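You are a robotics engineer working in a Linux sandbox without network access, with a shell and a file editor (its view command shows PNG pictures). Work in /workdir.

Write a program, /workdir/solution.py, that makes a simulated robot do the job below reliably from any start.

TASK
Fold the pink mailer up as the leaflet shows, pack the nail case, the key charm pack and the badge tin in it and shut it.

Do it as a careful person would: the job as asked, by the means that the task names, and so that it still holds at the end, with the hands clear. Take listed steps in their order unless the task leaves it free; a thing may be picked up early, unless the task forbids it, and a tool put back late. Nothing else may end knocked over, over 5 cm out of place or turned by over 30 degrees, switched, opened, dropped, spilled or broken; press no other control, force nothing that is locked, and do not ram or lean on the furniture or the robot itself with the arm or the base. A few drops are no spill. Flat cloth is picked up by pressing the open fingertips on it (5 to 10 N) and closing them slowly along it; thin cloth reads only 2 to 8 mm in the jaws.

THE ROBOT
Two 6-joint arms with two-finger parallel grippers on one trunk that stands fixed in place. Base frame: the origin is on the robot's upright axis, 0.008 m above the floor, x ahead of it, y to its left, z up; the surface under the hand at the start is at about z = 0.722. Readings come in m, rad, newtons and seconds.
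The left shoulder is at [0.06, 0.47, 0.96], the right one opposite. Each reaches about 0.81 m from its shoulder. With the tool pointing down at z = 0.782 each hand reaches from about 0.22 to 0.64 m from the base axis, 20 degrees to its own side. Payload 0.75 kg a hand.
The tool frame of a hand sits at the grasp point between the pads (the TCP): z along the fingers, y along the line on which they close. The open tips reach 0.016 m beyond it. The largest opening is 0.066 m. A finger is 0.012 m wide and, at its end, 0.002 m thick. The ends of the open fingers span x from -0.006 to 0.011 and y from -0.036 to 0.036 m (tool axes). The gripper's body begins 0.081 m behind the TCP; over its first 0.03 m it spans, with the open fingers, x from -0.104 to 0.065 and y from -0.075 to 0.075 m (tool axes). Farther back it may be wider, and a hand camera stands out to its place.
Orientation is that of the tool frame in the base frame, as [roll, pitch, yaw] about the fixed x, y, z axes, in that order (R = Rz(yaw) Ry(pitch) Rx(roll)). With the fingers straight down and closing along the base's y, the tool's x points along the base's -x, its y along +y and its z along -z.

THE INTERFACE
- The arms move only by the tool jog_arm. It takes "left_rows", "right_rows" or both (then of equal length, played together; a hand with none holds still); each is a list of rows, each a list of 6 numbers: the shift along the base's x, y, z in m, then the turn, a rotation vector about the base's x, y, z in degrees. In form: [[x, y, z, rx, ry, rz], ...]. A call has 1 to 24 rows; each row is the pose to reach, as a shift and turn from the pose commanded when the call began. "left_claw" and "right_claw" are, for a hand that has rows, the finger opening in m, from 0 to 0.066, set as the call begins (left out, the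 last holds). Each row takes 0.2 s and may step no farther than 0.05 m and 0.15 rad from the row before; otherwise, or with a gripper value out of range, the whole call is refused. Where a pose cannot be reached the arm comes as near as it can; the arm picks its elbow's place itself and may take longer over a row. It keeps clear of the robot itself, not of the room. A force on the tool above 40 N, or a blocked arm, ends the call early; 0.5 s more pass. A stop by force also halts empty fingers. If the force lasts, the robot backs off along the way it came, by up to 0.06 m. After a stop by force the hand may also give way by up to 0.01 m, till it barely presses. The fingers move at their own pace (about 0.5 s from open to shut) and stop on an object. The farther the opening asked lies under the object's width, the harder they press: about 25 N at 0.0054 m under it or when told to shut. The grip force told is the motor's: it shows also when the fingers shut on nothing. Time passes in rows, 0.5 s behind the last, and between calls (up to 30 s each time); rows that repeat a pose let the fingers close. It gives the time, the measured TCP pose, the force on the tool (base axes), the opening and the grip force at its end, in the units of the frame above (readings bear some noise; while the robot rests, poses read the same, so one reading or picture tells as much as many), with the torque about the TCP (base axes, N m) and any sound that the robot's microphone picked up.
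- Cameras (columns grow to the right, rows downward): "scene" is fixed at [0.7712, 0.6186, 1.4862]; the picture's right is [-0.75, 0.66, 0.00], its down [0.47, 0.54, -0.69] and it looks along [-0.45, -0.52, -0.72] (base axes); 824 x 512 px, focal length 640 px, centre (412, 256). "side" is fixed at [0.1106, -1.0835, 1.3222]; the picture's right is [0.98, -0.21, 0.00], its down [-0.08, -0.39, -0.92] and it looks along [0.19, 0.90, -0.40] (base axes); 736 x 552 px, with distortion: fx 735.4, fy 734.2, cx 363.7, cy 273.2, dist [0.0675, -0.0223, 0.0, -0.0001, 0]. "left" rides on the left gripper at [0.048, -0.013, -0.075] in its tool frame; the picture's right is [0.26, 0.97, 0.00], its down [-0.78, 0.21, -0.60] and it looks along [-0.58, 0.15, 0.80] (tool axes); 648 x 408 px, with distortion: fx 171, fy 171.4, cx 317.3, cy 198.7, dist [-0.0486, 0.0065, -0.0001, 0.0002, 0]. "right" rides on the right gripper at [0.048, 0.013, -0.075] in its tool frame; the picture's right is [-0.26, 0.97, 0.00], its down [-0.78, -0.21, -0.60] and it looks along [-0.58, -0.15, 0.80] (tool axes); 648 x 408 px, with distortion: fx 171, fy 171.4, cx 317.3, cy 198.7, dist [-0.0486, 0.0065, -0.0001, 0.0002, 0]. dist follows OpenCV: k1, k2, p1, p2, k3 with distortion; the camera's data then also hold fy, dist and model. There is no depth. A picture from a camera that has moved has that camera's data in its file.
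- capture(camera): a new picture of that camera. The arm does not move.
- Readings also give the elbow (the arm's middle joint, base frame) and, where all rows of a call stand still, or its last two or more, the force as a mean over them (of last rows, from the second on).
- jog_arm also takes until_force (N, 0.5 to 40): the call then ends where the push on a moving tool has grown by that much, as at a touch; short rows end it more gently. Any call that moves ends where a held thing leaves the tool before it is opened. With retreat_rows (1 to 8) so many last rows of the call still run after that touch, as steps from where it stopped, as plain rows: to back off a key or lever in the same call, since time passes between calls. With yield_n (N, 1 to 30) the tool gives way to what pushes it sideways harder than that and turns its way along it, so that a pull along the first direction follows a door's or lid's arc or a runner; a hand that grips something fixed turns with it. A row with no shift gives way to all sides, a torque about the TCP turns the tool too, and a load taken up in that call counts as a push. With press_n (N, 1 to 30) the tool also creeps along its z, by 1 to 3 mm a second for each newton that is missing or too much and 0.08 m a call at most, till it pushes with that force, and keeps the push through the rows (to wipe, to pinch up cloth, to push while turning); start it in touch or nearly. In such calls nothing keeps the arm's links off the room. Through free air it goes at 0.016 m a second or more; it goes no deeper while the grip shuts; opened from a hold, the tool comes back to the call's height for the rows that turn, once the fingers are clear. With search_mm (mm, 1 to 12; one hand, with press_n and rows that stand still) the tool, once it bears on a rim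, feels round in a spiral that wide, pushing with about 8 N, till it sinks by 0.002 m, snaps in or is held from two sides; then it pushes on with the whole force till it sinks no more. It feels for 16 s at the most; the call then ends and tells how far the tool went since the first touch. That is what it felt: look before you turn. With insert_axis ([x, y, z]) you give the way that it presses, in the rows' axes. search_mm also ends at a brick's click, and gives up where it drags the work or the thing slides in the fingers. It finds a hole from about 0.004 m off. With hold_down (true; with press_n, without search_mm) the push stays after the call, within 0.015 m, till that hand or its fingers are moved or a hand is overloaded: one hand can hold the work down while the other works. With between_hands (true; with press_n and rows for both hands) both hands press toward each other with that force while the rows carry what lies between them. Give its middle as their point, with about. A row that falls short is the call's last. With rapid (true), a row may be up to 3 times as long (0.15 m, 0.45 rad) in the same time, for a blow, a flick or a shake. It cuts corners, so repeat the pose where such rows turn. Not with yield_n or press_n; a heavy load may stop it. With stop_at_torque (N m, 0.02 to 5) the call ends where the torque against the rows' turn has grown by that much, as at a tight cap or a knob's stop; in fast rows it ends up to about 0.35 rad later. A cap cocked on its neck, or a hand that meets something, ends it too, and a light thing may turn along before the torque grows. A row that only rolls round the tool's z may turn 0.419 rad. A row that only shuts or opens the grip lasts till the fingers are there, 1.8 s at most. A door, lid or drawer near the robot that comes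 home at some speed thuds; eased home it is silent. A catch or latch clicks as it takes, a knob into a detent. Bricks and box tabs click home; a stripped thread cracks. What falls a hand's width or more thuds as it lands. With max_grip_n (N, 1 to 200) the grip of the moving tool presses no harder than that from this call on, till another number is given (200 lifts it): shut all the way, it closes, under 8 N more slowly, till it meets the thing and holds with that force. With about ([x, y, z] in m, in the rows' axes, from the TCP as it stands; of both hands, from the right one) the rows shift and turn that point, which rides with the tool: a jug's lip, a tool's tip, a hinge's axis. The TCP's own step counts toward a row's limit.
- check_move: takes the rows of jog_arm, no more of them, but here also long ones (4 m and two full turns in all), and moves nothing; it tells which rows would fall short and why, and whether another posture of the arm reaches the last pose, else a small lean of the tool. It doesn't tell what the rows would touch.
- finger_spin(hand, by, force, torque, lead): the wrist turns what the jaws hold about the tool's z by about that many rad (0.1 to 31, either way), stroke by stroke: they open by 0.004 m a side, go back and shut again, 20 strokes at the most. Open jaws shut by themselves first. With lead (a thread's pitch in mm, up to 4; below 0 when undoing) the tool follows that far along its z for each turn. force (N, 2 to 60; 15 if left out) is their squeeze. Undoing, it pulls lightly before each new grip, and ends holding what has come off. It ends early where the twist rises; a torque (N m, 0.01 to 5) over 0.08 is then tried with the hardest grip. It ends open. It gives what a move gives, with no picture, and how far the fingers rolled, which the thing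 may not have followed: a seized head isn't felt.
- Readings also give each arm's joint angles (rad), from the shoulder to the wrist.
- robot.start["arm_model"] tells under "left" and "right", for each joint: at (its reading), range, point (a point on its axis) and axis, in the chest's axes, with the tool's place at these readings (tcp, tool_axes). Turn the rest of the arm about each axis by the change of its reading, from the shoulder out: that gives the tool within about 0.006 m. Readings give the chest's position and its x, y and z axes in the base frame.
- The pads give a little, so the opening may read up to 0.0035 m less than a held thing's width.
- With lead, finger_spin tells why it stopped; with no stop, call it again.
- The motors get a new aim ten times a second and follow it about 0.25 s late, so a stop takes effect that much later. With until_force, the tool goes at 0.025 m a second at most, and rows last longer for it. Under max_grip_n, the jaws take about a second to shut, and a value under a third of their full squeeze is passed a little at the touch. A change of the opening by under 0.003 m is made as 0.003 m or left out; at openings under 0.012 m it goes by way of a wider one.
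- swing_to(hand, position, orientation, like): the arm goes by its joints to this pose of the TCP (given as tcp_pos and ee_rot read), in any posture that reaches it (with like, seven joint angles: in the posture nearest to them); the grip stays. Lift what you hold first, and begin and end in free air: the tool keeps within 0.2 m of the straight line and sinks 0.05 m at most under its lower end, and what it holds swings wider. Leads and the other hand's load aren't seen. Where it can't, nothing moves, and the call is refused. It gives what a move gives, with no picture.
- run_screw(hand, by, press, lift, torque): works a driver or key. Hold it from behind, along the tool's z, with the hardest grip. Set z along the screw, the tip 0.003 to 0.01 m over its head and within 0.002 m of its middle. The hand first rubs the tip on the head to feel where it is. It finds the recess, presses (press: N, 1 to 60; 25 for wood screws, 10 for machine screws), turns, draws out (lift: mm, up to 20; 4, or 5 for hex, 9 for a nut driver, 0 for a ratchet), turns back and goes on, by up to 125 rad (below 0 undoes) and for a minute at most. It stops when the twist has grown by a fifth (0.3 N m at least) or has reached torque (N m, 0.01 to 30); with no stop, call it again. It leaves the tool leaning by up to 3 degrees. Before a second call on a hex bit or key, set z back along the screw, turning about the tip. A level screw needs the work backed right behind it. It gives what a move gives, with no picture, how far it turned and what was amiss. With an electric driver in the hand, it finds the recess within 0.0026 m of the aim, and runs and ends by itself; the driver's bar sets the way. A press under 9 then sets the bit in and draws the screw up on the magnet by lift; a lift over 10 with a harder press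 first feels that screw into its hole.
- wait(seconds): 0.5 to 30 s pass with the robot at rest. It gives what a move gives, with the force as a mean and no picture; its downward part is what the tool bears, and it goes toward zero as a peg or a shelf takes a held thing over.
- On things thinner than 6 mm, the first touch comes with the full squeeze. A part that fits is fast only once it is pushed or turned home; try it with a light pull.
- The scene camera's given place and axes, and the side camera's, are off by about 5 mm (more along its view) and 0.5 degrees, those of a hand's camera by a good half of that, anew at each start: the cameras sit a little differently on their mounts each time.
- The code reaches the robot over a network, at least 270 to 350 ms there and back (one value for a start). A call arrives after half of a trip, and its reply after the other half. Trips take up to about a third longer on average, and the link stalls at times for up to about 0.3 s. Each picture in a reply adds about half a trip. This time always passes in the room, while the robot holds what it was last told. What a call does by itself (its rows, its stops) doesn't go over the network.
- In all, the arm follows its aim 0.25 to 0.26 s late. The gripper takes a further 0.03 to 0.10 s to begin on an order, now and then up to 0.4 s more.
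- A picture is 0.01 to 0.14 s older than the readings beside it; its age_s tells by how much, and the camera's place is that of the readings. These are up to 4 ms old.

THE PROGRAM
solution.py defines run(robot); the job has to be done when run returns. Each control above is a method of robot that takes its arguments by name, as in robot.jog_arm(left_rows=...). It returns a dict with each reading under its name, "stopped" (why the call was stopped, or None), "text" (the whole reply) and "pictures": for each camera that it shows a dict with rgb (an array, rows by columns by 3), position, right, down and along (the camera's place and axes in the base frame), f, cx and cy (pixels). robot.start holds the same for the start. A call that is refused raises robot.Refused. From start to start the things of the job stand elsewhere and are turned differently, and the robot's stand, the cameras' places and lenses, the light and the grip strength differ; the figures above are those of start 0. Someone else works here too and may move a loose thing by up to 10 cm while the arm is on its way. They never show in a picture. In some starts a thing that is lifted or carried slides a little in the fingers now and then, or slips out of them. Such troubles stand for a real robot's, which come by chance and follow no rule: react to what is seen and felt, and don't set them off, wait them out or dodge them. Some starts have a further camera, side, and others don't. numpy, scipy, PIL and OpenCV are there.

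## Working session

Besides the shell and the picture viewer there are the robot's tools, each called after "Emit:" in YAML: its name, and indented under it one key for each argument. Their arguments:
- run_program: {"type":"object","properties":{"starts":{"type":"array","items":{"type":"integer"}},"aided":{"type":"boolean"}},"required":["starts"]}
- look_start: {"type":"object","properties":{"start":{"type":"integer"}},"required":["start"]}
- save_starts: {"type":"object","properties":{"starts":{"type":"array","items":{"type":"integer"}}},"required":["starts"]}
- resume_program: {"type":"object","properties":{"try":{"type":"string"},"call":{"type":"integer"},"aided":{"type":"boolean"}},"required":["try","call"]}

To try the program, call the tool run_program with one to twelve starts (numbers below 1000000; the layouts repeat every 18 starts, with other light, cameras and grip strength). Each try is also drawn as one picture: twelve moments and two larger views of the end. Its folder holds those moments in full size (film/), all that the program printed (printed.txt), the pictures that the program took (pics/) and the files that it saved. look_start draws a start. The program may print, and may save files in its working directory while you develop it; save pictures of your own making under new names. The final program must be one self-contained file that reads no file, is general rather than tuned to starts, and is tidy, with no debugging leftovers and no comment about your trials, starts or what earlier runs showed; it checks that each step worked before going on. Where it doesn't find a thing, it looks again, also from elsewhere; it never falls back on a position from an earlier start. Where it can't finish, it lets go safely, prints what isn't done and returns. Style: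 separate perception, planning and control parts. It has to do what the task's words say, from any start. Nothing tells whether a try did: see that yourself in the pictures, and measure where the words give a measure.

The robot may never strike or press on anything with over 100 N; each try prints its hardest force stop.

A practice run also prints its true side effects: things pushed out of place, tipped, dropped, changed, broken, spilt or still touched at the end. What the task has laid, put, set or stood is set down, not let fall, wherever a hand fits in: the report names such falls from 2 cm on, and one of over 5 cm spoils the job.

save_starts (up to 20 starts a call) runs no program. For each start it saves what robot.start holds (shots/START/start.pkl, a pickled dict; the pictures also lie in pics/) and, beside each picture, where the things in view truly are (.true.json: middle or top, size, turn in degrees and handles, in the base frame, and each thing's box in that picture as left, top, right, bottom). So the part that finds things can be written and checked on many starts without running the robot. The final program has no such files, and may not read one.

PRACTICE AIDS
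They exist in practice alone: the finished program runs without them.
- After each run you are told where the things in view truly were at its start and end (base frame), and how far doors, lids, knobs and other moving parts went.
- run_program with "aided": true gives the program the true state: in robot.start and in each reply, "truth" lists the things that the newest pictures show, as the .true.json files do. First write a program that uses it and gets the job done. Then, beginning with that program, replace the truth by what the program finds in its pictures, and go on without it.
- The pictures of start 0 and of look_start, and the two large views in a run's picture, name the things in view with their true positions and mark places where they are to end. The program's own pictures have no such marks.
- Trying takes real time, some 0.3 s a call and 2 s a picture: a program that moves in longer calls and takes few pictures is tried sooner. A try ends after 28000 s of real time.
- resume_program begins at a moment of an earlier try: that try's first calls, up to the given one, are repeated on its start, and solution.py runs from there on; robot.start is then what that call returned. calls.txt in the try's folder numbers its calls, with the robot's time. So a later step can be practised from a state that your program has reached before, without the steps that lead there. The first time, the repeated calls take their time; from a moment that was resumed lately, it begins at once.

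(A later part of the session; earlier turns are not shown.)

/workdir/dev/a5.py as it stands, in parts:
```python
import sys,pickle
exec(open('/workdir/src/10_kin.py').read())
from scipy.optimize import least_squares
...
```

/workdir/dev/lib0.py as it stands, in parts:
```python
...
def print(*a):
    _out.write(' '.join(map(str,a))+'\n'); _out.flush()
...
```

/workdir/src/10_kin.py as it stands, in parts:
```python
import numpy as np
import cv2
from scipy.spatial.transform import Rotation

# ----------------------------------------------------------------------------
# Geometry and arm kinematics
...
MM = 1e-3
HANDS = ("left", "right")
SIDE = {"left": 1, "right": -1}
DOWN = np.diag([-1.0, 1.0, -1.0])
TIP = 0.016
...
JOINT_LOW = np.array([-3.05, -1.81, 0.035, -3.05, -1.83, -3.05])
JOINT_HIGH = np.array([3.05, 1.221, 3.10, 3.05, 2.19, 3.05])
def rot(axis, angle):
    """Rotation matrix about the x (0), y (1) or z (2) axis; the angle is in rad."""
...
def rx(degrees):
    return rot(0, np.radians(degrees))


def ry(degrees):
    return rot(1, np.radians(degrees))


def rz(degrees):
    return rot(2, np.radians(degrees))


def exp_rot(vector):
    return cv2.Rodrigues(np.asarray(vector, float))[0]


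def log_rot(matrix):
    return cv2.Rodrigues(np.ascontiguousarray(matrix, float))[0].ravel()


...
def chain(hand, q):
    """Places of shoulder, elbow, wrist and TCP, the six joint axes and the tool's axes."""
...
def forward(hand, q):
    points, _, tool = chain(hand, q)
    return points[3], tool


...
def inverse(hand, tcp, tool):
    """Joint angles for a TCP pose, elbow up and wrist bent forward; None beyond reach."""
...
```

Emit:
run_program:
  starts: [1,3,9]
  aided: true

```text
start 1: the program ran to its end; ended at 180 s after 92 calls; force stops 0; side effects: none; picture: runs/006_start1/film.png
truly, at the start (base frame, m): pink mailer middle [0.37, 0.096, 0.737], turned -107.0 degrees; nail case middle [0.473, -0.242, 0.744], turned -39.0 degrees; pink mailer inside top [0.374, 0.095, 0.738], turned -107.0 degrees; key charm pack middle [0.332, -0.329, 0.744], turned -167.0 degrees; badge tin middle [0.557, 0.338, 0.744], turned 174.0 degrees; pink mailer right inner wall middle [0.312, -0.095, 0.737], turned to 0.0 degrees (shut 90.0, open 0.0); pink mailer right wall top middle [0.322, -0.062, 0.737], turned to 0.0 degrees (shut 90.0, open 0.0); pink mailer left outer wall middle [0.409, 0.22, 0.737], turned to -0.0 degrees (shut 90.0, open 0.0); pink mailer left front ear middle [0.321, 0.238, 0.737], turned to -0.0 degrees (shut 90.0, open 0.0); pink mailer right outer wall middle [0.332, -0.028, 0.737], turned to -0.0 degrees (shut 90.0, open 0.0); pink mailer left wall top middle [0.419, 0.253, 0.737], turned to 0.0 degrees (shut 90.0, open 0.0); pink mailer right back ear middle [0.42, -0.046, 0.737], turned to 0.0 degrees (shut 90.0, open 0.0); pink mailer left inner wall middle [0.429, 0.286, 0.737], turned to 0.0 degrees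 (shut 90.0, open 0.0); pink mailer front wall middle [0.284, 0.122, 0.737], turned to 0.0 degrees (shut 90.0, open 0.0); pink mailer left back ear middle [0.491, 0.185, 0.737], turned to 0.0 degrees (shut 90.0, open 0.0); pink mailer right front ear middle [0.25, 0.006, 0.737], turned to -0.0 degrees (shut 90.0, open 0.0)
truly, at the end (base frame, m): pink mailer middle [0.37, 0.096, 0.737], turned -107.0 degrees; nail case middle [0.473, -0.242, 0.744], turned -39.0 degrees; pink mailer inside top [0.374, 0.095, 0.738], turned -107.0 degrees; key charm pack middle [0.332, -0.329, 0.744], turned -167.0 degrees; badge tin middle [0.557, 0.338, 0.744], turned 174.0 degrees; pink mailer left front ear middle [0.321, 0.238, 0.737], turned to -0.0 degrees (shut 90.0, open 0.0); pink mailer left inner wall middle [0.429, 0.286, 0.737], turned to 0.0 degrees (shut 90.0, open 0.0); pink mailer left wall top middle [0.419, 0.253, 0.737], turned to 0.0 degrees (shut 90.0, open 0.0); pink mailer left outer wall middle [0.409, 0.22, 0.737], turned to -0.0 degrees (shut 90.0, open 0.0); pink mailer front wall middle [0.284, 0.122, 0.737], turned to 0.0 degrees (shut 90.0, open 0.0); pink mailer left back ear middle [0.491, 0.185, 0.737], turned to 0.0 degrees (shut 90.0, open 0.0); pink mailer right inner wall middle [0.312, -0.095, 0.737], turned to 0.0 degrees (shut 90.0, open 0.0); pink mailer right wall top middle [0.322, -0.062, 0.737], turned to 0.0 degrees (shut 90.0, open 0.0); pink mailer right back ear middle [0.42, -0.046, 0.737], turned to 0.0 degrees (shut 90.0, open 0.0); pink mailer right outer wall middle [0.332, -0.028, 0.737], turned to -0.0 degrees (shut 90.0, open 0.0); pink mailer right lid wing middle [0.51, -0.063, 0.737], turned to 0.0 degrees (shut 90.0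, open 0.0)
truly, parts that move: pink mailer right inner wall turns from 90 (shut) to 0 (open) degrees: 0 at the start, 0 to 0 on the way, 0 at the end; pink mailer right wall top turns from 90 (shut) to 0 (open) degrees: 0 at the start, 0 to 0 on the way, 0 at the end; pink mailer left outer wall turns from 90 (shut) to 0 (open) degrees: -0 at the start, -0 to -0 on the way, -0 at the end; pink mailer left front ear turns from 90 (shut) to 0 (open) degrees: -0 at the start, -0 to -0 on the way, -0 at the end; pink mailer right outer wall turns from 90 (shut) to 0 (open) degrees: -0 at the start, -0 to -0 on the way, -0 at the end; pink mailer left wall top turns from 90 (shut) to 0 (open) degrees: 0 at the start, 0 to 0 on the way, 0 at the end; pink mailer right back ear turns from 90 (shut) to 0 (open) degrees: 0 at the start, 0 to 0 on the way, 0 at the end; pink mailer left inner wall turns from 90 (shut) to 0 (open) degrees: 0 at the start, 0 to 0 on the way, 0 at the end

start 3: the program ran to its end; ended at 171 s after 92 calls; force stops 0; side effects: none; picture: runs/006_start3/film.png
truly, at the start (base frame, m): pink mailer middle [0.429, 0.0, 0.732], turned -79.0 degrees; nail case middle [0.432, -0.332, 0.739], turned -39.0 degrees; pink mailer inside top [0.433, 0.0, 0.734], turned -79.0 degrees; key charm pack middle [0.616, -0.343, 0.74], turned -143.0 degrees; badge tin middle [0.4, 0.413, 0.74], turned -73.0 degrees; pink mailer left outer wall middle [0.404, 0.127, 0.732], turned to -0.0 degrees (shut 90.0, open 0.0); pink mailer left wall top middle [0.397, 0.161, 0.732], turned to 0.0 degrees (shut 90.0, open 0.0); pink mailer left front ear middle [0.318, 0.101, 0.732], turned to -0.0 degrees (shut 90.0, open 0.0); pink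 mailer left back ear middle [0.493, 0.136, 0.732], turned to 0.0 degrees (shut 90.0, open 0.0); pink mailer left inner wall middle [0.39, 0.195, 0.732], turned to 0.0 degrees (shut 90.0, open 0.0); pink mailer front wall middle [0.341, -0.018, 0.732], turned to 0.0 degrees (shut 90.0, open 0.0); pink mailer back wall middle [0.518, 0.017, 0.732], turned to -0.0 degrees (shut 90.0, open 0.0); pink mailer left lid wing middle [0.584, 0.143, 0.732], turned to 0.0 degrees (shut 90.0, open 0.0); pink mailer lid middle [0.605, 0.035, 0.732], turned to -0.0 degrees (shut 90.0, open 0.0); pink mailer right front ear middle [0.365, -0.137, 0.732], turned to -0.0 degrees (shut 90.0, open 0.0); pink mailer right outer wall middle [0.455, -0.128, 0.732], turned to -0.0 degrees (shut 90.0, open 0.0)
truly, at the end (base frame, m): pink mailer middle [0.429, 0.0, 0.732], turned -79.0 degrees; nail case middle [0.432, -0.332, 0.739], turned -39.0 degrees; pink mailer inside top [0.433, 0.0, 0.734], turned -79.0 degrees; key charm pack middle [0.616, -0.343, 0.74], turned -143.0 degrees; badge tin middle [0.4, 0.413, 0.74], turned -73.0 degrees; pink mailer left inner wall middle [0.39, 0.195, 0.732], turned to 0.0 degrees (shut 90.0, open 0.0); pink mailer left wall top middle [0.397, 0.161, 0.732], turned to 0.0 degrees (shut 90.0, open 0.0); pink mailer right inner wall middle [0.468, -0.196, 0.732], turned to 0.0 degrees (shut 90.0, open 0.0); pink mailer left front ear middle [0.318, 0.101, 0.732], turned to -0.0 degrees (shut 90.0, open 0.0); pink mailer left outer wall middle [0.404, 0.127, 0.732], turned to -0.0 degrees (shut 90.0, open 0.0); pink mailer right wall top middle [0.461, -0.162, 0.732], turned to 0.0 degrees (shut 90.0, open 0.0); pink mailer right front ear middle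 [0.365, -0.137, 0.732], turned to -0.0 degrees (shut 90.0, open 0.0); pink mailer right outer wall middle [0.455, -0.128, 0.732], turned to -0.0 degrees (shut 90.0, open 0.0); pink mailer left back ear middle [0.493, 0.136, 0.732], turned to 0.0 degrees (shut 90.0, open 0.0); pink mailer right back ear middle [0.54, -0.102, 0.732], turned to 0.0 degrees (shut 90.0, open 0.0); pink mailer front wall middle [0.341, -0.018, 0.732], turned to 0.0 degrees (shut 90.0, open 0.0)
truly, parts that move: pink mailer left outer wall turns from 90 (shut) to 0 (open) degrees: -0 at the start, -0 to -0 on the way, -0 at the end; pink mailer left wall top turns from 90 (shut) to 0 (open) degrees: 0 at the start, 0 to 0 on the way, 0 at the end; pink mailer left front ear turns from 90 (shut) to 0 (open) degrees: -0 at the start, -0 to -0 on the way, -0 at the end; pink mailer left back ear turns from 90 (shut) to 0 (open) degrees: 0 at the start, 0 to 0 on the way, 0 at the end; pink mailer left inner wall turns from 90 (shut) to 0 (open) degrees: 0 at the start, 0 to 0 on the way, 0 at the end; pink mailer front wall turns from 90 (shut) to 0 (open) degrees: 0 at the start, 0 to 0 on the way, 0 at the end; pink mailer back wall turns from 90 (shut) to 0 (open) degrees: -0 at the start, -0 to -0 on the way, -0 at the end; pink mailer left lid wing turns from 90 (shut) to 0 (open) degrees: 0 at the start, 0 to 0 on the way, 0 at the end

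start 9: the program ran to its end; ended at 176 s after 92 calls; force stops 0; side effects: none; picture: runs/006_start9/film.png
truly, at the start (base frame, m): pink mailer middle [0.353, 0.04, 0.739], turned -129.0 degrees; nail case middle [0.293, -0.339, 0.746], turned 48.0 degrees; pink mailer inside top [0.356, 0.037, 0.74], turned -129.0 degrees; key charm pack middle [0.583, -0.27, 0.746], turned 23.0 degrees; badge tin middle [0.382, 0.378, 0.746], turned 92.0 degrees; pink mailer right lid wing middle [0.424, -0.159, 0.739], turned to 0.0 degrees (shut 90.0, open 0.0); pink mailer right back ear middle [0.346, -0.11, 0.739], turned to 0.0 degrees (shut 90.0, open 0.0); pink mailer lid middle [0.493, -0.073, 0.739], turned to -0.0 degrees (shut 90.0, open 0.0); pink mailer right wall top middle [0.249, -0.089, 0.739], turned to 0.0 degrees (shut 90.0, open 0.0); pink mailer right outer wall middle [0.271, -0.061, 0.739], turned to -0.0 degrees (shut 90.0, open 0.0); pink mailer back wall middle [0.423, -0.017, 0.739], turned to -0.0 degrees (shut 90.0, open 0.0); pink mailer right inner wall middle [0.228, -0.115, 0.739], turned to 0.0 degrees (shut 90.0, open 0.0); pink mailer tuck flap middle [0.559, -0.126, 0.739], turned to -0.0 degrees (shut 90.0, open 0.0); pink mailer left front ear middle [0.359, 0.19, 0.739], turned to -0.0 degrees (shut 90.0, open 0.0); pink mailer front wall middle [0.282, 0.096, 0.739], turned to 0.0 degrees (shut 90.0, open 0.0); pink mailer left outer wall middle [0.434, 0.141, 0.739], turned to -0.0 degrees (shut 90.0, open 0.0)
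truly, at the end (base frame, m): pink mailer middle [0.353, 0.04, 0.739], turned -129.0 degrees; nail case middle [0.293, -0.339, 0.746], turned 48.0 degrees; pink mailer inside top [0.356, 0.037, 0.74], turned -129.0 degrees; key charm pack middle [0.583, -0.27, 0.746], turned 23.0 degrees; badge tin middle [0.382, 0.378, 0.746], turned 92.0 degrees; pink mailer right lid wing middle [0.424, -0.159, 0.739], turned to 0.0 degrees (shut 90.0, open 0.0); pink mailer right back ear middle [0.346, -0.11, 0.739], turned to 0.0 degrees (shut 90.0, open 0.0); pink mailer left inner wall middle [0.477, 0.195, 0.739], turned to 0.0 degrees (shut 90.0, open 0.0); pink mailer tuck flap middle [0.559, -0.126, 0.739], turned to -0.0 degrees (shut 90.0, open 0.0); pink mailer left wall top middle [0.456, 0.168, 0.739], turned to 0.0 degrees (shut 90.0, open 0.0); pink mailer lid middle [0.493, -0.073, 0.739], turned to -0.0 degrees (shut 90.0, open 0.0); pink mailer left front ear middle [0.359, 0.19, 0.739], turned to -0.0 degrees (shut 90.0, open 0.0); pink mailer left outer wall middle [0.434, 0.141, 0.739], turned to -0.0 degrees (shut 90.0, open 0.0); pink mailer back wall middle [0.423, -0.017, 0.739], turned to -0.0 degrees (shut 90.0, open 0.0); pink mailer right wall top middle [0.249, -0.089, 0.739], turned to 0.0 degrees (shut 90.0, open 0.0); pink mailer right outer wall middle [0.271, -0.061, 0.739], turned to -0.0 degrees (shut 90.0, open 0.0)
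truly, parts that move: pink mailer right lid wing turns from 90 (shut) to 0 (open) degrees: 0 at the start, 0 to 0 on the way, 0 at the end; pink mailer right back ear turns from 90 (shut) to 0 (open) degrees: 0 at the start, 0 to 0 on the way, 0 at the end; pink mailer lid turns from 90 (shut) to 0 (open) degrees: -0 at the start, -0 to -0 on the way, -0 at the end; pink mailer right wall top turns from 90 (shut) to 0 (open) degrees: 0 at the start, 0 to 0 on the way, 0 at the end; pink mailer right outer wall turns from 90 (shut) to 0 (open) degrees: -0 at the start, -0 to -0 on the way, -0 at the end; pink mailer back wall turns from 90 (shut) to 0 (open) degrees: -0 at the start, -0 to -0 on the way, -0 at the end; pink mailer right inner wall turns from 90 (shut) to 0 (open) degrees: 0 at the start, 0 to 0 on the way, 0 at the end; pink mailer tuck flap turns from 90 (shut) to 0 (open) degrees: -0 at the start, -0 to -0 on the way, -0 at the end
```

```bash
cd /workdir && cat > dev/a3.py <<'E'
import sys,pickle
exec(open('src/10_kin.py').read())
from scipy.optimize import least_squares
np.set_printoptions(precision=2,suppress=True,linewidth=200)
def grav(h,q):
    P,A,R=chain(h,q);o=P[[0,0,1,2,2,2]]
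    pts=[(P[1],1.0,1),(P[2],0.5,2),(P[2]+R[:,2]*0.09-R[:,0]*0.01,0.8,5)]
    return np.array([sum(m*9.8*np.cross(p-o[j],[0,0,-1])@A[j] for p,m,top in pts if j<=top) for j in range(6)])
for ri,run in enumerate(sys.argv[1:]):
  L=pickle.load(open(run+'/log.pkl','rb'))
  for hi,h in enumerate(HANDS):
    E=[e for e in L if 'seq' in e and h in e['seq']]
    S=[]
    for e in E:
        r=e['r']
        if 'out of reach' in r['text']: print('short');break
        q=inverse(h,np.array(r[h+'_tcp_pos']),Rotation.from_euler('xyz',r[h+'_ee_rot']).as_matrix())
        S.append((q,inverse(h,*e['cmd'][h]),grav(h,q),inverse(h,*e['seq'][h][-2]) if len(e['seq'][h])>1 else S[-1][1]))
    q,qc,g,qp=np.array(S).transpose(1,0,2)
    print(run,h)
    for j in range(6):
        d=np.diff(q[:,j]);ok=(abs(d)>0.015)&(np.sign(d)==np.sign(qc-qp)[1:,j]);sg=np.sign(d)[ok];y=(q-qc)[1:,j][ok]*1000;G=g[1:,j][ok]
        Gc=G-G.mean()
        A=np.c_[np.ones(len(y)),Gc,-sg,-sg*(abs(G)-abs(G).mean()),-(qc-qp)[1:,j][ok]*10]
        x=np.linalg.solve(A.T@A+1e-4*np.eye(5),A.T@y)
        print('  ',j,len(y),'g %.2f+-%.2f'%(G.mean(),G.std()),x,'rms %.1f'%(y-A@x).std())
E
python3 dev/a3.py runs/006_start*; head -c 600 runs/006_start1/out.txt
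```

```text
runs/006_start1 left
   0 64 g 0.00+-0.00 [-1.    0.    2.74  0.    4.96] rms 2.6
   1 61 g 4.57+-1.19 [12.96  3.7  13.22  2.13  5.15] rms 2.2
   2 68 g 3.26+-0.35 [6.37 2.28 6.06 0.86 5.25] rms 2.5
   3 64 g 0.18+-0.15 [ 3.68  4.01  2.   -5.44  7.13] rms 2.6
   4 77 g -0.04+-0.19 [-1.17  2.72  3.57 -8.68  3.14] rms 3.1
   5 74 g -0.03+-0.02 [ -2.69  41.64   4.16 -29.82   2.27] rms 4.2
runs/006_start1 right
   0 61 g 0.00+-0.00 [0.36 0.   2.39 0.   3.9 ] rms 2.3
   1 50 g 5.62+-1.48 [16.74  2.43 14.83  1.5   3.76] rms 2.4
   2 70 g 3.35+-0.33 [6.75 2.29 8.62 1.28 3.24] rms 2.6
   3 59 g -0.20+-0.15 [-2.64 10.06  3.17 -1.2   4.46] rms 3.0
   4 68 g -0.03+-0.17 [-0.45  8.51  3.36  0.66  4.16] rms 2.6
   5 77 g 0.02+-0.02 [ 0.5  54.15  3.46 65.77  1.78] rms 4.0
runs/006_start3 left
   0 58 g 0.00+-0.00 [-0.19  0.    3.57  0.    4.14] rms 2.0
   1 59 g 5.54+-1.58 [16.7   2.48 15.29  1.36  3.56] rms 2.4
   2 71 g 3.13+-0.37 [4.42 0.67 7.54 0.24 6.02] rms 2.9
   3 63 g 0.24+-0.14 [ 4.29 14.88  1.    3.29  9.72] rms 5.2
   4 71 g -0.10+-0.20 [-0.03  6.44  3.47 -1.17  4.35] rms 3.1
   5 76 g -0.02+-0.02 [-1.88 34.1   4.99 24.72  0.83] rms 5.6
runs/006_start3 right
   0 66 g 0.00+-0.00 [1.12 0.   2.69 0.   3.78] rms 2.3
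   1 61 g 5.03+-1.38 [16.11  2.12 14.61  1.34  4.56] rms 2.2
   2 66 g 3.55+-0.37 [ 7.27 -0.56  8.14  0.72  2.74] rms 3.0
   3 45 g -0.06+-0.14 [-2.18  6.78  2.06  7.52  8.67] rms 2.8
   4 60 g 0.05+-0.16 [-0.91  5.93  4.61  2.1   2.94] rms 2.7
   5 72 g 0.01+-0.02 [ 1.21 40.72  3.05 43.18  3.6 ] rms 4.2
runs/006_start9 left
   0 69 g 0.00+-0.00 [-0.24  0.    2.33  0.    5.5 ] rms 2.5
   1 58 g 4.81+-1.03 [14.99  2.65 14.7   0.97  4.38] rms 2.3
   2 61 g 3.53+-0.32 [ 5.45 -1.63  8.62 -0.23  1.  ] rms 2.6
   3 50 g 0.09+-0.12 [ 3.01  8.49  1.64 -7.36  9.19] rms 2.9
   4 68 g 0.11+-0.10 [ 1.52 10.71  3.17 -9.59  4.28] rms 3.3
   5 73 g -0.01+-0.01 [-1.07 35.95  3.38 18.05  3.97] rms 3.9
runs/006_start9 right
   0 57 g 0.00+-0.00 [0.35 0.   3.57 0.   0.3 ] rms 2.1
   1 59 g 6.22+-1.29 [19.17  2.82 18.01  1.32  4.7 ] rms 2.2
   2 69 g 3.49+-0.25 [ 6.4   1.59  6.37 -3.97  4.29] rms 3.3
   3 51 g -0.08+-0.19 [-2.74  8.22  4.13 -2.16 -2.12] rms 3.5
   4 70 g 0.02+-0.13 [-0.16  5.48  3.4  -0.68  5.5 ] rms 3.0
   5 74 g 0.02+-0.02 [ 0.71 -8.78  3.59 30.99  3.47] rms 4.2
time_s: 1.2
left_tcp_pos: [0.3595, 0.2191, 0.9737]
left_ee_rot: [3.129, -0.016, 3.141]
left_ft_force: [5.6, -6.6, 2.9]
left_torque: [0.13, 0.21, 0.02]
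left_grip_width: 0.066
left_finger_force: 0.1
left_joint angles: [0.696, 0.152, 0.0, 1.67, 0.0, 1.34, 0.695]
left_elbow: [0.1398, 0.403, 1.248]
right_tcp_pos: [0.3273, -0.1347, 1.0238]
right_ee_rot: [-3.131, -0.009, -3.14]
right_ft_force: [6.2, 6.1, 5.1]
right_torque: [-0.24, 0.24, -0.01]
right_grip_width: 0.066
right_finger_force: 0.0
right_joint angles: [0.897, 0.25, 0.0, 1.361, 0.0, 1.545, 0.895]
right_elbow: [0.1421, -0.367, 1.2361]
chest po
```

```bash
cd /workdir
cat > src/30_control.py <<'E'

# ----------------------------------------------------------------------------
# Control: true fingertip paths -> jog rows, with the joints' sag and friction fed forward
# ----------------------------------------------------------------------------

ROW_TIME = 0.2
SAG = np.array([0, 3.1, 1.85, 14, 8, 50]) * 1e-3
FRICTION = np.array([3.0, 7.6, 7.7, 2.7, 3.6, 3.8]) * 1e-3
FRICTION_BY_LOAD = np.array([0, 1.4, 0, 0, 0, 0]) * 1e-3
OPEN = 0.066


class Trouble(Exception):
    """A step that cannot be done as planned."""


def gravity_load(hand, q):
    points, axes, tool = chain(hand, q)
    pivots = points[[0, 0, 1, 2, 2, 2]]
    lumps = ((points[1], 1.0, 2), (points[2], 0.5, 3), (points[2] + tool @ [-0.01, 0, 0.09], 0.8, 6))
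    load = np.zeros(6)
    for place, mass, carriers in lumps:
        lever = place - pivots[:carriers]
        load[:carriers] += 9.8 * mass * (lever[:, 0] * axes[:carriers, 1] - lever[:, 1] * axes[:carriers, 0])
    return load


class Arm:
    """One arm's calibration and state. A pose is (place of the fingertips' middle, tool axes)."""

    def __init__(self, hand, reply):
        self.hand = hand
        self.offset = np.zeros(6)
        self.mount = np.zeros(6)
        self.claw = reply[hand + "_grip_width"]
        self.read(reply)
        self.take_over()

    def read(self, reply):
        self.tcp = np.array(reply[self.hand + "_tcp_pos"])
        self.tool = Rotation.from_euler("xyz", reply[self.hand + "_ee_rot"]).as_matrix()
        self.q = inverse(self.hand, self.tcp, self.tool)
        self.force = np.array(reply.get(self.hand + "_mean force", reply[self.hand + "_ft_force"]))
        self.width = reply[self.hand + "_grip_width"]

    def take_over(self):
        """The robot's command is the measured pose."""
        self.command = (self.tcp, self.tool)
        self.aim = self.q
        self.lean = np.zeros(6)

    def true_pose(self, q):
        tcp, tool = forward(self.hand, q + self.offset)
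        return tcp + tool[:, 2] * TIP, tool

    @property
    def pose(self):
        return self.true_pose(self.q)

    @property
    def aimed(self):
        return self.true_pose(self.aim)

    def joints(self, pose):
        """The joint readings that give a true pose; None where the arm cannot get there."""
        q = inverse(self.hand, pose[0] - pose[1][:, 2] * TIP, pose[1])
        if q is None:
            return None
        q = q - self.offset
        inside = np.all(q > JOINT_LOW + 0.02) and np.all(q < JOINT_HIGH - 0.02)
        return q if inside and q[2] > 0.36 and q[4] > 0.12 else None

    def command_for(self, q, lean):
        load = gravity_load(self.hand, q)
        return forward(self.hand, q - SAG * load + lean * (FRICTION + FRICTION_BY_LOAD * abs(load)))


def blend(a, b, t):
    return a[0] + (b[0] - a[0]) * t, exp_rot(log_rot(b[1] @ a[1].T) * t) @ a[1]


def gap(a, b):
    return np.linalg.norm(b[0] - a[0]), np.linalg.norm(log_rot(b[1] @ a[1].T))


class Rig:
    """Both arms and the cameras."""

    def __init__(self, robot):
        self.robot = robot
        self.reply = robot.start
        self.arms = {hand: Arm(hand, robot.start) for hand in HANDS}

    def __getitem__(self, hand):
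        return self.arms[hand]

    def note(self, reply):
        self.reply = reply
        for arm in self.arms.values():
            arm.read(reply)

    def anchor(self, hand):
        """Makes the commanded pose known, by a swing to where the hand stands in free air."""
        arm = self[hand]
        command = arm.command_for(arm.q, np.zeros(6))
        angles = Rotation.from_matrix(command[1]).as_euler("xyz")
        self.note(self.robot.swing_to(hand=hand, position=command[0].tolist(), orientation=angles.tolist()))
        arm.take_over()
        arm.command = command

    def sample(self, paths, speed, turn_speed):
        """Rows (aimed joints, friction lean, command) for each hand; waypoints are passed together."""
        rows = {h: [(self[h].aim, self[h].lean, self[h].command)] for h in paths}
        now = {h: self[h].aimed for h in paths}

        def add(states):
            new = {h: (q, lean, self[h].command_for(q, lean)) for h, (q, lean) in states.items()}
            parts = max(max(np.divide(gap(rows[h][-1][2], new[h][2]), (0.048, 0.14))) for h in new)
            for h, (q, lean, command) in new.items():
                last = rows[h][-1][2]
                rows[h] += [(q, lean, blend(last, command, t)) for t in np.linspace(0, 1, int(parts) + 2)[1:]]

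        for k in range(max(map(len, paths.values()))):
            goal = {h: path[min(k, len(path) - 1)] for h, path in paths.items()}
            seconds = max(max(np.divide(gap(now[h], goal[h]), (speed, turn_speed))) for h in paths)
            count = int(seconds / ROW_TIME + 0.8) or 1
            for i in range(1, count + 1):
                states, sharp = {}, False
                for h in paths:
                    q = self[h].joints(blend(now[h], goal[h], i / count))
                    if q is None or abs(q - rows[h][-1][0]).max() > 2:
                        raise Trouble(f"the {h} hand cannot reach {np.round(goal[h][0], 3)}")
                    step = q - rows[h][-1][0]
                    lean = np.clip(rows[h][-1][1] + step / 0.001, -1, 1)
                    sharp |= bool(np.any((abs(lean - rows[h][-1][1]) * abs(step))[1:3] > 0.008))
                    states[h] = (q, lean)
                if sharp and i == 1:
                    add({h: (rows[h][-1][0], states[h][1]) for h in paths})
                add(states)
            now = goal
        return {h: r[1:] for h, r in rows.items()}

    def move(self, paths, speed=0.15, turn_speed=0.65, claws=None, dwell=0, **options):
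        """Takes each hand's fingertips through its poses; the claws are set as the move begins."""
        paths = {h: [p] if isinstance(p, tuple) else list(p) for h, p in paths.items()}
        claws = dict(claws or {})
        for h in claws:
            paths.setdefault(h, [self[h].aimed])
        rows = {h: r + r[-1:] * dwell for h, r in self.sample(paths, speed, turn_speed).items()}
        for first in range(0, len(next(iter(rows.values()))), 24):
            order = dict(options)
            for h, all_rows in rows.items():
                tcp, tool = self[h].command
                order[h + "_rows"] = [np.r_[p - tcp, np.degrees(log_rot(r @ tool.T))].tolist()
                                      for _, _, (p, r) in all_rows[first:first + 24]]
                if h in claws:
                    order[h + "_claw"] = self[h].claw = float(claws.pop(h))
            self.note(self.robot.jog_arm(**order))
            for h, all_rows in rows.items():
                self[h].aim, self[h].lean, self[h].command = all_rows[first:first + 24][-1]
            if self.reply["stopped"] or "out of reach" in self.reply["text"]:
                for arm in self.arms.values():
                    arm.take_over()
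                raise Trouble(self.reply["stopped"] or "a hand fell short of its path")

    def look(self, name):
        """A new picture; a hand's camera is placed by that arm's calibration."""
        view = View(self.robot.capture(camera=name)["pictures"][name], name)
        if name in HANDS:
            view.ride(self[name])
        return view

E
cat > src/40_vision.py <<'E'

# ----------------------------------------------------------------------------
# Perception: cameras, the flat blank's outline, and the arms' calibration on it
# ----------------------------------------------------------------------------

class View:
    """A picture with its camera."""

    def __init__(self, picture, name):
        self.name = name
        self.rgb = np.asarray(picture["rgb"], np.uint8)
        self.place = np.array(picture["position"], float)
        self.axes = Rotation.from_matrix(np.array([picture[k] for k in ("right", "down", "along")]).T).as_matrix()
        self.focal = np.array([picture["f"], picture.get("fy", picture["f"])], float)
        self.centre = np.array([picture["cx"], picture["cy"]], float)
        self.dist = np.array(picture.get("dist", np.zeros(5)), float)

    def ride(self, arm):
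        self.q = arm.q
        self.seat = (arm.tool.T @ (self.place - arm.tcp), arm.tool.T @ self.axes)
        self.place, self.axes = self.carried(arm.offset, arm.mount)

    def carried(self, offset, mount):
        tcp, tool = forward(self.name, self.q + offset)
        return tcp + tool @ (self.seat[0] + mount[:3]), tool @ exp_rot(mount[3:]) @ self.seat[1]

    def project(self, points, shift=None):
        """Pixels of base-frame points (nan outside the lens), for the camera moved by a small twist."""
        place, axes = self.place, self.axes
        if shift is not None:
            place, axes = place + shift[:3], exp_rot(shift[3:]) @ axes
        d = (points - place) @ axes
        depth = np.where(np.hypot(d[..., 0], d[..., 1]) < 2.7 * d[..., 2], d[..., 2], np.nan)
        x, y = d[..., 0] / depth, d[..., 1] / depth
        k1, k2, p1, p2, k3 = self.dist
        r = x * x + y * y
        gain = 1 + r * (k1 + r * (k2 + r * k3))
        bent = [x * gain + 2 * p1 * x * y + p2 * (r + 2 * x * x), y * gain + p1 * (r + 2 * y * y) + 2 * p2 * x * y]
        return np.stack(bent, -1) * self.focal + self.centre


def sample_image(image, pixels):
    """Values of a float picture at a 2-d array of pixels; nan outside it."""
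    grid = np.nan_to_num(pixels, nan=-99).astype(np.float32)
    return cv2.remap(image, grid, None, cv2.INTER_LINEAR, borderValue=(np.nan,) * 4)


class Frame:
    """Where the mailer lies: the middle of its base, on the table, and its heading in degrees."""

    def __init__(self, origin, heading):
        self.origin = np.array(origin, float)
        self.heading = heading
        self.axes = rz(heading)

    def world(self, local):
        return self.origin + np.asarray(local, float) @ self.axes.T * MM

    def local(self, world):
        return (world - self.origin) @ self.axes / MM

    def pose(self, local, tool=DOWN):
        return self.world(local), self.axes @ tool


def blank_outline():
    """Points on the flat blank's rim and their outward normals."""
    shapes = [np.array(panel[3], np.float32) for panel in PANELS.values()]
    found = []
    for shape in shapes:
        for a, b in zip(shape, np.roll(shape, -1, 0)):
            length = np.linalg.norm(b - a)
            along = (b - a) / length
            normal = np.array([along[1], -along[0]])
            for t in np.arange(2.5, length - 2, 4):
                p = a + along * t
                on_tab = abs(p[1]) > 228 and 17 < abs(p[0]) < 45
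                if not on_tab and all(cv2.pointPolygonTest(s, (p + normal * e).tolist(), False) < 0
                                      for s in shapes for e in (1, 4, 8)):
                    found.append([[*p, CARD], [*normal, 0]])
    return np.array(found).transpose(1, 0, 2)


RIM_POINTS, RIM_NORMALS = blank_outline()


def unit(vectors):
    return vectors / np.maximum(np.linalg.norm(vectors, axis=-1, keepdims=True), 1e-12)


def rim_offsets(view, smooth, frame, reach):
    """Finds the blank's rim near its expected place: points, picture normals, offsets in px."""
    points, normals = frame.world(RIM_POINTS), RIM_NORMALS @ frame.axes.T
    points[:, 2] -= CARD / 2 * MM * (((view.place - points) * normals).sum(1) > 0)
    pixels = view.project(points)
    along = unit(view.project(points + np.cross([0, 0, 1], normals) * 1e-4) - pixels)
    across = np.c_[-along[:, 1], along[:, 0]]
    steps = np.arange(-reach - 3, reach + 3.01, 0.5)
    colour = sample_image(smooth, pixels[:, None] + across[:, None] * steps[:, None])
    pink, light = colour[..., 0] - colour[..., 1], colour.max(2)
    drop = np.nan_to_num(pink[:, 4:-8] - pink[:, 8:-4], nan=-99)
    i, k = np.arange(len(drop)), drop[:, 1:-1].argmax(1) + 1
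    good = (drop[i, k] > 12) & (light[i, k + 12] > 0.4 * light[i, k]) & (pink[i, k + 12] < 0.4 * pink[i, k])
    good &= pink[i, k] > 15
    bend = np.minimum(drop[i, k - 1] - 2 * drop[i, k] + drop[i, k + 1], -1e-6)
    offsets = steps[k + 6] + 0.25 * np.clip((drop[i, k - 1] - drop[i, k + 1]) / bend, -2, 2)
    return points[good], across[good], offsets[good]


def fit_camera_to_blank(view, frame, reaches=(24, 20, 16, 12, 9, 7, 5, 4, 3, 3)):
    """Moves the view's camera till the blank's rim fits. Gives the information matrix and the support."""
    smooth = cv2.GaussianBlur(view.rgb.astype(np.float32), (0, 0), 0.7)
    place, axes = view.place, view.axes
    prior = np.diag(1 / np.repeat([0.02, 0.1], 3) ** 2)
    for reach in reaches:
        points, across, offsets = rim_offsets(view, smooth, frame, reach)
        pixels = view.project(points)
        slopes = np.nan_to_num([((view.project(points, e) - pixels) * across).sum(1) for e in np.eye(6) * 1e-5]).T
        slopes /= 1e-5
        moved = np.r_[view.place - place, log_rot(view.axes @ axes.T)]
        shift, scale = np.zeros(6), max(0.5, reach / 5)
        for _ in range(6):
            weights = (1 + ((offsets - slopes @ shift) / scale) ** 2) ** -1.5 / scale ** 2
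            information = slopes.T @ (slopes * weights[:, None])
            shift = np.linalg.solve(information + prior, slopes.T @ (weights * offsets) - prior @ moved)
        view.place, view.axes = view.place + shift[:3], exp_rot(shift[3:]) @ view.axes
    return information + prior * 1e-3, int(np.sum(abs(offsets - slopes @ shift) < 0.8))


def solve_calibration(fits, frame):
    """Joint offsets and camera seats of both arms, and the blank's frame, from views fitted to it."""
    roots = [np.linalg.cholesky(information / 12).T for _, information in fits]
    spread = np.r_[np.tile(np.r_[np.radians([1.5, 1, 1, 4, 3, 4]), [0.003] * 3, np.radians([0.3] * 3)], 2),
                   0.03, 0.03, 0.02, 0.1]

    def misfits(x):
        turn, out = rot(2, x[27]), []
        for (view, _), root in zip(fits, roots):
            own = x[:12] if view.name == "left" else x[12:24]
            place, axes = view.carried(own[:6], own[6:])
            place = turn.T @ (place - frame.origin - x[24:27]) + frame.origin
            out.append(root @ np.r_[place - view.place, log_rot(turn.T @ axes @ view.axes.T)])
        return np.array(out)

    weights, x = np.ones(len(fits)), np.zeros(28)
    for _ in range(4):
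        x = least_squares(lambda y: np.r_[(misfits(y) * weights[:, None]).ravel(), y / spread], x,
                          x_scale=spread, diff_step=None, method="lm").x
        errors = np.linalg.norm(misfits(x), axis=1)
        weights = 1 / (1 + (errors / max(4.0, 2 * np.median(errors))) ** 2)
    return x[:24].reshape(2, 2, 6), Frame(frame.origin + x[24:27], frame.heading + np.degrees(x[27])), errors

E
python3 - <<'E'
s=open('/workdir/src/10_kin.py').read()
s=s.replace("import numpy as np\nimport cv2\n","import cv2\nimport numpy as np\nfrom scipy.optimize import least_squares\n")
s=s.replace("return cv2.Rodrigues(np.ascontiguousarray(matrix, float))[0].ravel()","return Rotation.from_matrix(matrix).as_rotvec()")
open('/workdir/src/10_kin.py','w').write(s)
s=open('/workdir/src/40_vision.py').read().replace(" diff_step=None,","")
open('/workdir/src/40_vision.py','w').write(s)
E
cat > dev/devlib.py <<'E'

# ---------------- development aids ----------------
import pickle, os, traceback
np.set_printoptions(precision=1,suppress=True,linewidth=170)
_out=None
def print(*a):
    global _out
    if _out is None: _out=open('out.txt','w')
    _out.write(' '.join(' '.join(map(str,a)).split(' ')).replace('   ',' ').replace('  ',' ')+'\n'); _out.flush()
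class Spy:
    def __init__(s,robot):
        s.robot=robot; s.start=robot.start; s.Refused=robot.Refused; s.log=[('start',{},robot.start)]; s.T={}; s.n=0; s.take(robot.start)
    def take(s,r):
        s.fresh={t['name']:t for t in r.get('truth',[])}; s.T.update(s.fresh)
    def __getattr__(s,k):
        def f(**kw):
            r=getattr(s.robot,k)(**kw); s.n+=1; s.log.append((k,kw,r)); s.take(r)
            extra=[l for l in r['text'].split('\n') if not l.startswith(('time_s','left_','right_','chest','left joints','right joints','stops so','taken'))]
            if extra: print('NOTE',s.n,extra)
            if k=='capture': cv2.imwrite(f"c{s.n:03d}_{kw['camera']}.png",r['pictures'][kw['camera']]['rgb'][...,::-1])
            return r
        return f
    def save(s): pickle.dump(s.log,open('log.pkl','wb'))
    def frame(s):
        m=s.T['pink mailer']; return Frame(np.r_[m['centre'][:2],m['foot_top_z'][0]],m['yaw']+90)
    def angles(s):
        m=s.T.get('pink mailer',{})
        return f"{m.get('centre')} y{m.get('yaw',0)+90} t{m.get('tilt')} "+' '.join(''.join(w[0] for w in n.split()[2:])+('=' if n in s.fresh else '~')+f"{t['now']:.0f}" for n,t in sorted(s.T.items()) if 'now' in t and abs(t['now'])>0.5)
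def checkpoint(spy,rig,tag,**k):
    st=dict(arms={h:dict(vars(a)) for h,a in rig.arms.items()},T=spy.T,n=spy.n,**k)
    pickle.dump(st,open(f'ck_{tag}.pkl','wb')); print('CHECKPOINT',tag,'call',spy.n)
def restore(spy,rig):
    import base64
    st=pickle.loads(base64.b64decode(STATE))
    for h in HANDS: vars(rig[h]).update(st['arms'][h])
    spy.T=st['T']; spy.n=st['n']
    return st
def run(robot):
    spy=Spy(robot)
    try: main(spy)
    except Exception: print(traceback.format_exc())
    finally: spy.save()
E
cat > dev/build.sh <<'E'
#!/bin/bash
# build.sh [experiment.py [checkpoint.pkl]]
cd /workdir
cat src/*.py > solution.py
if [ -n "$1" ]; then cat dev/devlib.py $1 >> solution.py; fi
if [ -n "$2" ]; then echo "STATE='$(base64 -w0 $2)'" >> solution.py; fi
python3 -m py_compile solution.py
E
cat > dev/e5.py <<'E'
CAL=[((60,40,130),(0,0,0)),((130,110,100),(-35,-10,0)),((40,60,100),(-45,0,40)),((60,160,120),(0,20,70)),((60,30,120),(-20,-15,-50)),((80,200,90),(10,-10,30))]
def main(spy):
    rig=Rig(spy); F=spy.frame()
    for h in HANDS: rig.anchor(h)
    park={h:(np.array([0.33,SIDE[h]*0.36,0.98]),DOWN) for h in HANDS}
    rig.move(park)
    fits=[]
    for h,s in SIDE.items():
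        for (u,v,z),(a,b,c) in CAL:
            try: rig.move({h:(F.origin+np.array([u,v*s,z])*MM,rx(a*s)@ry(b)@rz(c*s)@DOWN)},dwell=2)
            except Trouble as e: print(e); continue
            view=rig.look(h); H,n=fit_camera_to_blank(view,F); fits.append((view,H)); print(h,n)
        rig.move({h:park[h]})
    x,F2,err=solve_calibration(fits,F)
    print(np.degrees(x[:,0]),x[:,1]*1000,(F2.origin-F.origin)*1000,F2.heading,F.heading,err)
    for h,c in zip(HANDS,x): rig[h].offset,rig[h].mount=c
    checkpoint(spy,rig,'cal',F=(F2.origin,F2.heading))
    F=F2
    for h,s in SIDE.items():
        R=rx(-25*s)@DOWN
        rig.move({h:[F.pose((0,s*250,60),R),F.pose((0,s*250,8),R)]},claws={h:0})
        for z in (6,4,2,1,0,-1,-2,-4,-6,-9,-12,-6,0,3,6):
            rig.move({h:F.pose((0,s*250,z),R)},speed=0.03); print(z,F.local(rig[h].pose[0]),rig[h].force)
        rig.move({h:F.pose((0,s*250,60),R)})
E
chmod +x dev/build.sh; dev/build.sh dev/e5.py
```

```text
(no output)
```

Emit:
run_program:
  starts: [11]
  aided: true

```text
start 11: the program ran to its end; ended at 75 s after 40 calls; force stops 1, the hardest at 40 N; side effects: none; picture: runs/007_start11/film.png
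truly, at the start (base frame, m): pink mailer middle [0.329, -0.038, 0.727], turned -92.0 degrees; nail case middle [0.423, -0.422, 0.734], turned -85.0 degrees; pink mailer inside top [0.333, -0.038, 0.728], turned -92.0 degrees; key charm pack middle [0.515, -0.44, 0.734], turned -65.0 degrees; badge tin middle [0.293, 0.294, 0.734], turned 176.0 degrees; pink mailer left outer wall middle [0.334, 0.092, 0.727], turned to -0.0 degrees (shut 90.0, open 0.0); pink mailer left wall top middle [0.335, 0.127, 0.727], turned to 0.0 degrees (shut 90.0, open 0.0); pink mailer left back ear middle [0.423, 0.08, 0.727], turned to 0.0 degrees (shut 90.0, open 0.0); pink mailer left front ear middle [0.245, 0.087, 0.727], turned to -0.0 degrees (shut 90.0, open 0.0); pink mailer left inner wall middle [0.336, 0.161, 0.727], turned to 0.0 degrees (shut 90.0, open 0.0); pink mailer back wall middle [0.42, -0.041, 0.727], turned to -0.0 degrees (shut 90.0, open 0.0); pink mailer right inner wall middle [0.323, -0.237, 0.727], turned to 0.0 degrees (shut 90.0, open 0.0); pink mailer front wall middle [0.239, -0.034, 0.727], turned to 0.0 degrees (shut 90.0, open 0.0); pink mailer right wall top middle [0.324, -0.202, 0.727], turned to 0.0 degrees (shut 90.0, open 0.0); pink mailer right back ear middle [0.414, -0.162, 0.727], turned to 0.0 degrees (shut 90.0, open 0.0); pink mailer left lid wing middle [0.513, 0.066, 0.727], turned to 0.0 degrees (shut 90.0, open 0.0)
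truly, at the end (base frame, m): pink mailer middle [0.329, -0.038, 0.727], turned -92.0 degrees; nail case middle [0.423, -0.422, 0.734], turned -85.0 degrees; pink mailer inside top [0.333, -0.038, 0.728], turned -92.0 degrees; key charm pack middle [0.515, -0.44, 0.734], turned -65.0 degrees; badge tin middle [0.293, 0.294, 0.734], turned 176.0 degrees; pink mailer left inner wall middle [0.336, 0.161, 0.727], turned to 0.0 degrees (shut 90.0, open 0.0); pink mailer left wall top middle [0.335, 0.127, 0.727], turned to 0.0 degrees (shut 90.0, open 0.0); pink mailer left outer wall middle [0.334, 0.092, 0.727], turned to -0.0 degrees (shut 90.0, open 0.0); pink mailer left front ear middle [0.245, 0.087, 0.727], turned to -0.0 degrees (shut 90.0, open 0.0); pink mailer left back ear middle [0.423, 0.08, 0.727], turned to 0.0 degrees (shut 90.0, open 0.0); pink mailer left lid wing middle [0.513, 0.066, 0.727], turned to 0.0 degrees (shut 90.0, open 0.0); pink mailer front wall middle [0.239, -0.034, 0.727], turned to 0.0 degrees (shut 90.0, open 0.0); pink mailer back wall middle [0.42, -0.041, 0.727], turned to -0.0 degrees (shut 90.0, open 0.0); pink mailer right inner wall middle [0.323, -0.237, 0.727], turned to 0.0 degrees (shut 90.0, open 0.0); pink mailer lid middle [0.509, -0.044, 0.727], turned to -0.0 degrees (shut 90.0, open 0.0); pink mailer right wall top middle [0.324, -0.202, 0.727], turned to 0.0 degrees (shut 90.0, open 0.0)
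truly, parts that move: pink mailer left outer wall turns from 90 (shut) to 0 (open) degrees: -0 at the start, -0 to -0 on the way, -0 at the end; pink mailer left wall top turns from 90 (shut) to 0 (open) degrees: 0 at the start, 0 to 0 on the way, 0 at the end; pink mailer left back ear turns from 90 (shut) to 0 (open) degrees: 0 at the start, 0 to 0 on the way, 0 at the end; pink mailer left front ear turns from 90 (shut) to 0 (open) degrees: -0 at the start, -0 to -0 on the way, -0 at the end; pink mailer left inner wall turns from 90 (shut) to 0 (open) degrees: 0 at the start, 0 to 0 on the way, 0 at the end; pink mailer back wall turns from 90 (shut) to 0 (open) degrees: -0 at the start, -0 to -0 on the way, -0 at the end; pink mailer right inner wall turns from 90 (shut) to 0 (open) degrees: 0 at the start, 0 to 0 on the way, 0 at the end; pink mailer front wall turns from 90 (shut) to 0 (open) degrees: 0 at the start, 0 to 0 on the way, 0 at the end
```

```bash
cd /workdir; d=$(ls -d runs/* | tail -1); cat $d/out.txt
```

```text
left 209
left 159
left 201
left 143
left 203
left 96
right 182
right 168
right 219
right 127
right 187
right 66
[[ 0.3 -0.5 0.4 -2. -1.7 1.2]
 [ 1.1 -0. -0.1 -4.2 0.4 -3.2]] [[ 2.6 0.6 -5.9 -0.9 1. -0.1]
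 [-0.2 -0.9 0.8 4.8 -5.7 -0.2]] [ 2.5 -3.1 2. ] -2.2512754641554737 -2.0 [1.7 2.2 1.1 2.1 0.9 1.7 2.8 1.4 0.5 2.5 1. 2.2]
CHECKPOINT cal call 29
6 [ -2.2 249. 7.4] [-8.7 4.6 7.3]
4 [ -1.6 248.9 4.9] [-7.6 5.4 7.4]
2 [ -1.3 248.8 3.2] [-8.6 4.9 7.7]
1 [ -0.9 248.8 2.2] [-7.9 5.6 7.9]
0 [ -0.9 248.9 0.3] [-7.3 6. 7.8]
-1 [ -0.8 248.7 -0. ] [-7.1 6.1 8.2]
-2 [ -0.7 248.6 -0.1] [-9.2 8.1 12.8]
-4 [ -0.6 248.6 -0.1] [-16.2 12.9 21.9]
-6 [ -0.5 248.6 -0.2] [-19.1 17.1 28.1]
NOTE 40 ['stopped in row 1 (left hand): the force on the tool passed its limit at 40 N (the readings are from after the stop); the commanded pose is now the measured one']
Traceback (most recent call last):
 File "solution.py", line 524, in run
 try: main(spy)
  ~~~~^^^^^
 File "solution.py", line 549, in main
 rig.move({h:F.pose((0,s*250,z),R)},speed=0.03); print(z,F.local(rig[h].pose[0]),rig[h].force)
 ~~~~~~~~^^^^^^^^^^^^^^^^^^^^^^^^^^^^^^^^^^^^^^
 File "solution.py", line 324, in move
 raise Trouble(self.reply["stopped"] or "a hand fell short of its path")
<run_path>.Trouble: stopped in row 1 (left hand): the force on the tool passed its limit at 40 N (the readings are from after the stop); the commanded pose is now the measured one
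```

```bash
cd /workdir
python3 - <<'E'
s=open('/workdir/src/30_control.py').read()
s=s.replace('''    def look(self, name):''','''    def touch(self, poses, force=4.0, above=0.003, step=0.0013, depth=0.006):
        """Lowers the hands onto what lies at their poses till each presses with about this force."""
        def lowered(pose, by):
            return pose[0] - [0, 0, by], pose[1]

        self.move({h: [lowered(p, -above - 0.008), lowered(p, -above)] for h, p in poses.items()}, 0.08, dwell=2)
        free = {h: self[h].force[2] for h in poses}
        going = dict(poses)
        for by in np.arange(step - above, depth, step):
            self.move({h: lowered(p, by) for h, p in going.items()}, 0.03)
            going = {h: p for h, p in going.items() if self[h].force[2] - free[h] < force}
            if not going:
                return
        raise Trouble(f"the {' and '.join(going)} hand felt nothing beneath it")

    def look(self, name):''')
open('/workdir/src/30_control.py','w').write(s)
E
cat > dev/e6.py <<'E'
def main(spy):
    rig=Rig(spy); st=restore(spy,rig); F=Frame(*st['F'])
    op=0.03
    def off(R): return -R[:,1]*op/2
    def RP(u,v,z,R):
        p,RR=F.pose((u,v,z),R); return (p-off(RR),RR)
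    def show(t):
        p,R=rig['right'].pose
        print(spy.n,t,'L',F.local(rig['left'].pose[0]),rig['left'].force,'R',F.local(p+off(R)),rig['right'].force,spy.angles())
    RL=rx(-35)@DOWN
    for name,u,vh,L,tilt,hu in (('wing',190,87,54,15,185),('ear',85,95,54.5,45,85),('side',0,98.4,130.6,30,0)):
        RR=rx(tilt)@DOWN
        rig.move({'left':F.pose((hu,40,40),RL),'right':RP(u,-vh-L-10,40,RR)},claws={'left':0,'right':op})
        rig.touch({'left':F.pose((hu,40,3),RL),'right':RP(u,-vh-L-10,0,RR)}); show(name)
        p,R=rig['right'].pose; z=F.local(p+off(R))[2]
        rig.move({'right':[RP(u,-vh-L-10,z+0.5,RR),RP(u,-vh-L-2,z+0.5,RR)]},0.02); rig.look('right'); show('near')
        for d in (0,2,4):
            rig.move({'right':RP(u,-vh-L+d,z+0.5,RR)},0.02); show(d)
        for a in (8,20,45,70,90):
            r=L-4-a/8
            rig.move({'right':RP(u,-vh-r*np.cos(np.radians(a)),z+r*np.sin(np.radians(a)),RR)},0.04); show(a)
            if a in(20,90): rig.look('right'); show('  ')
        rig.move({'right':[RP(u,-vh-L-10,L-10,RR),RP(u,-vh-L-10,140,RR)]}); rig.look('right'); show('rel')
        spy.wait(seconds=10);rig.look('right'); show('10s')
        rig.move({'left':F.pose((hu,40,40),RL)})
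E
dev/build.sh dev/e6.py runs/007_start11/ck_cal.pkl
```

```text
(no output)
```

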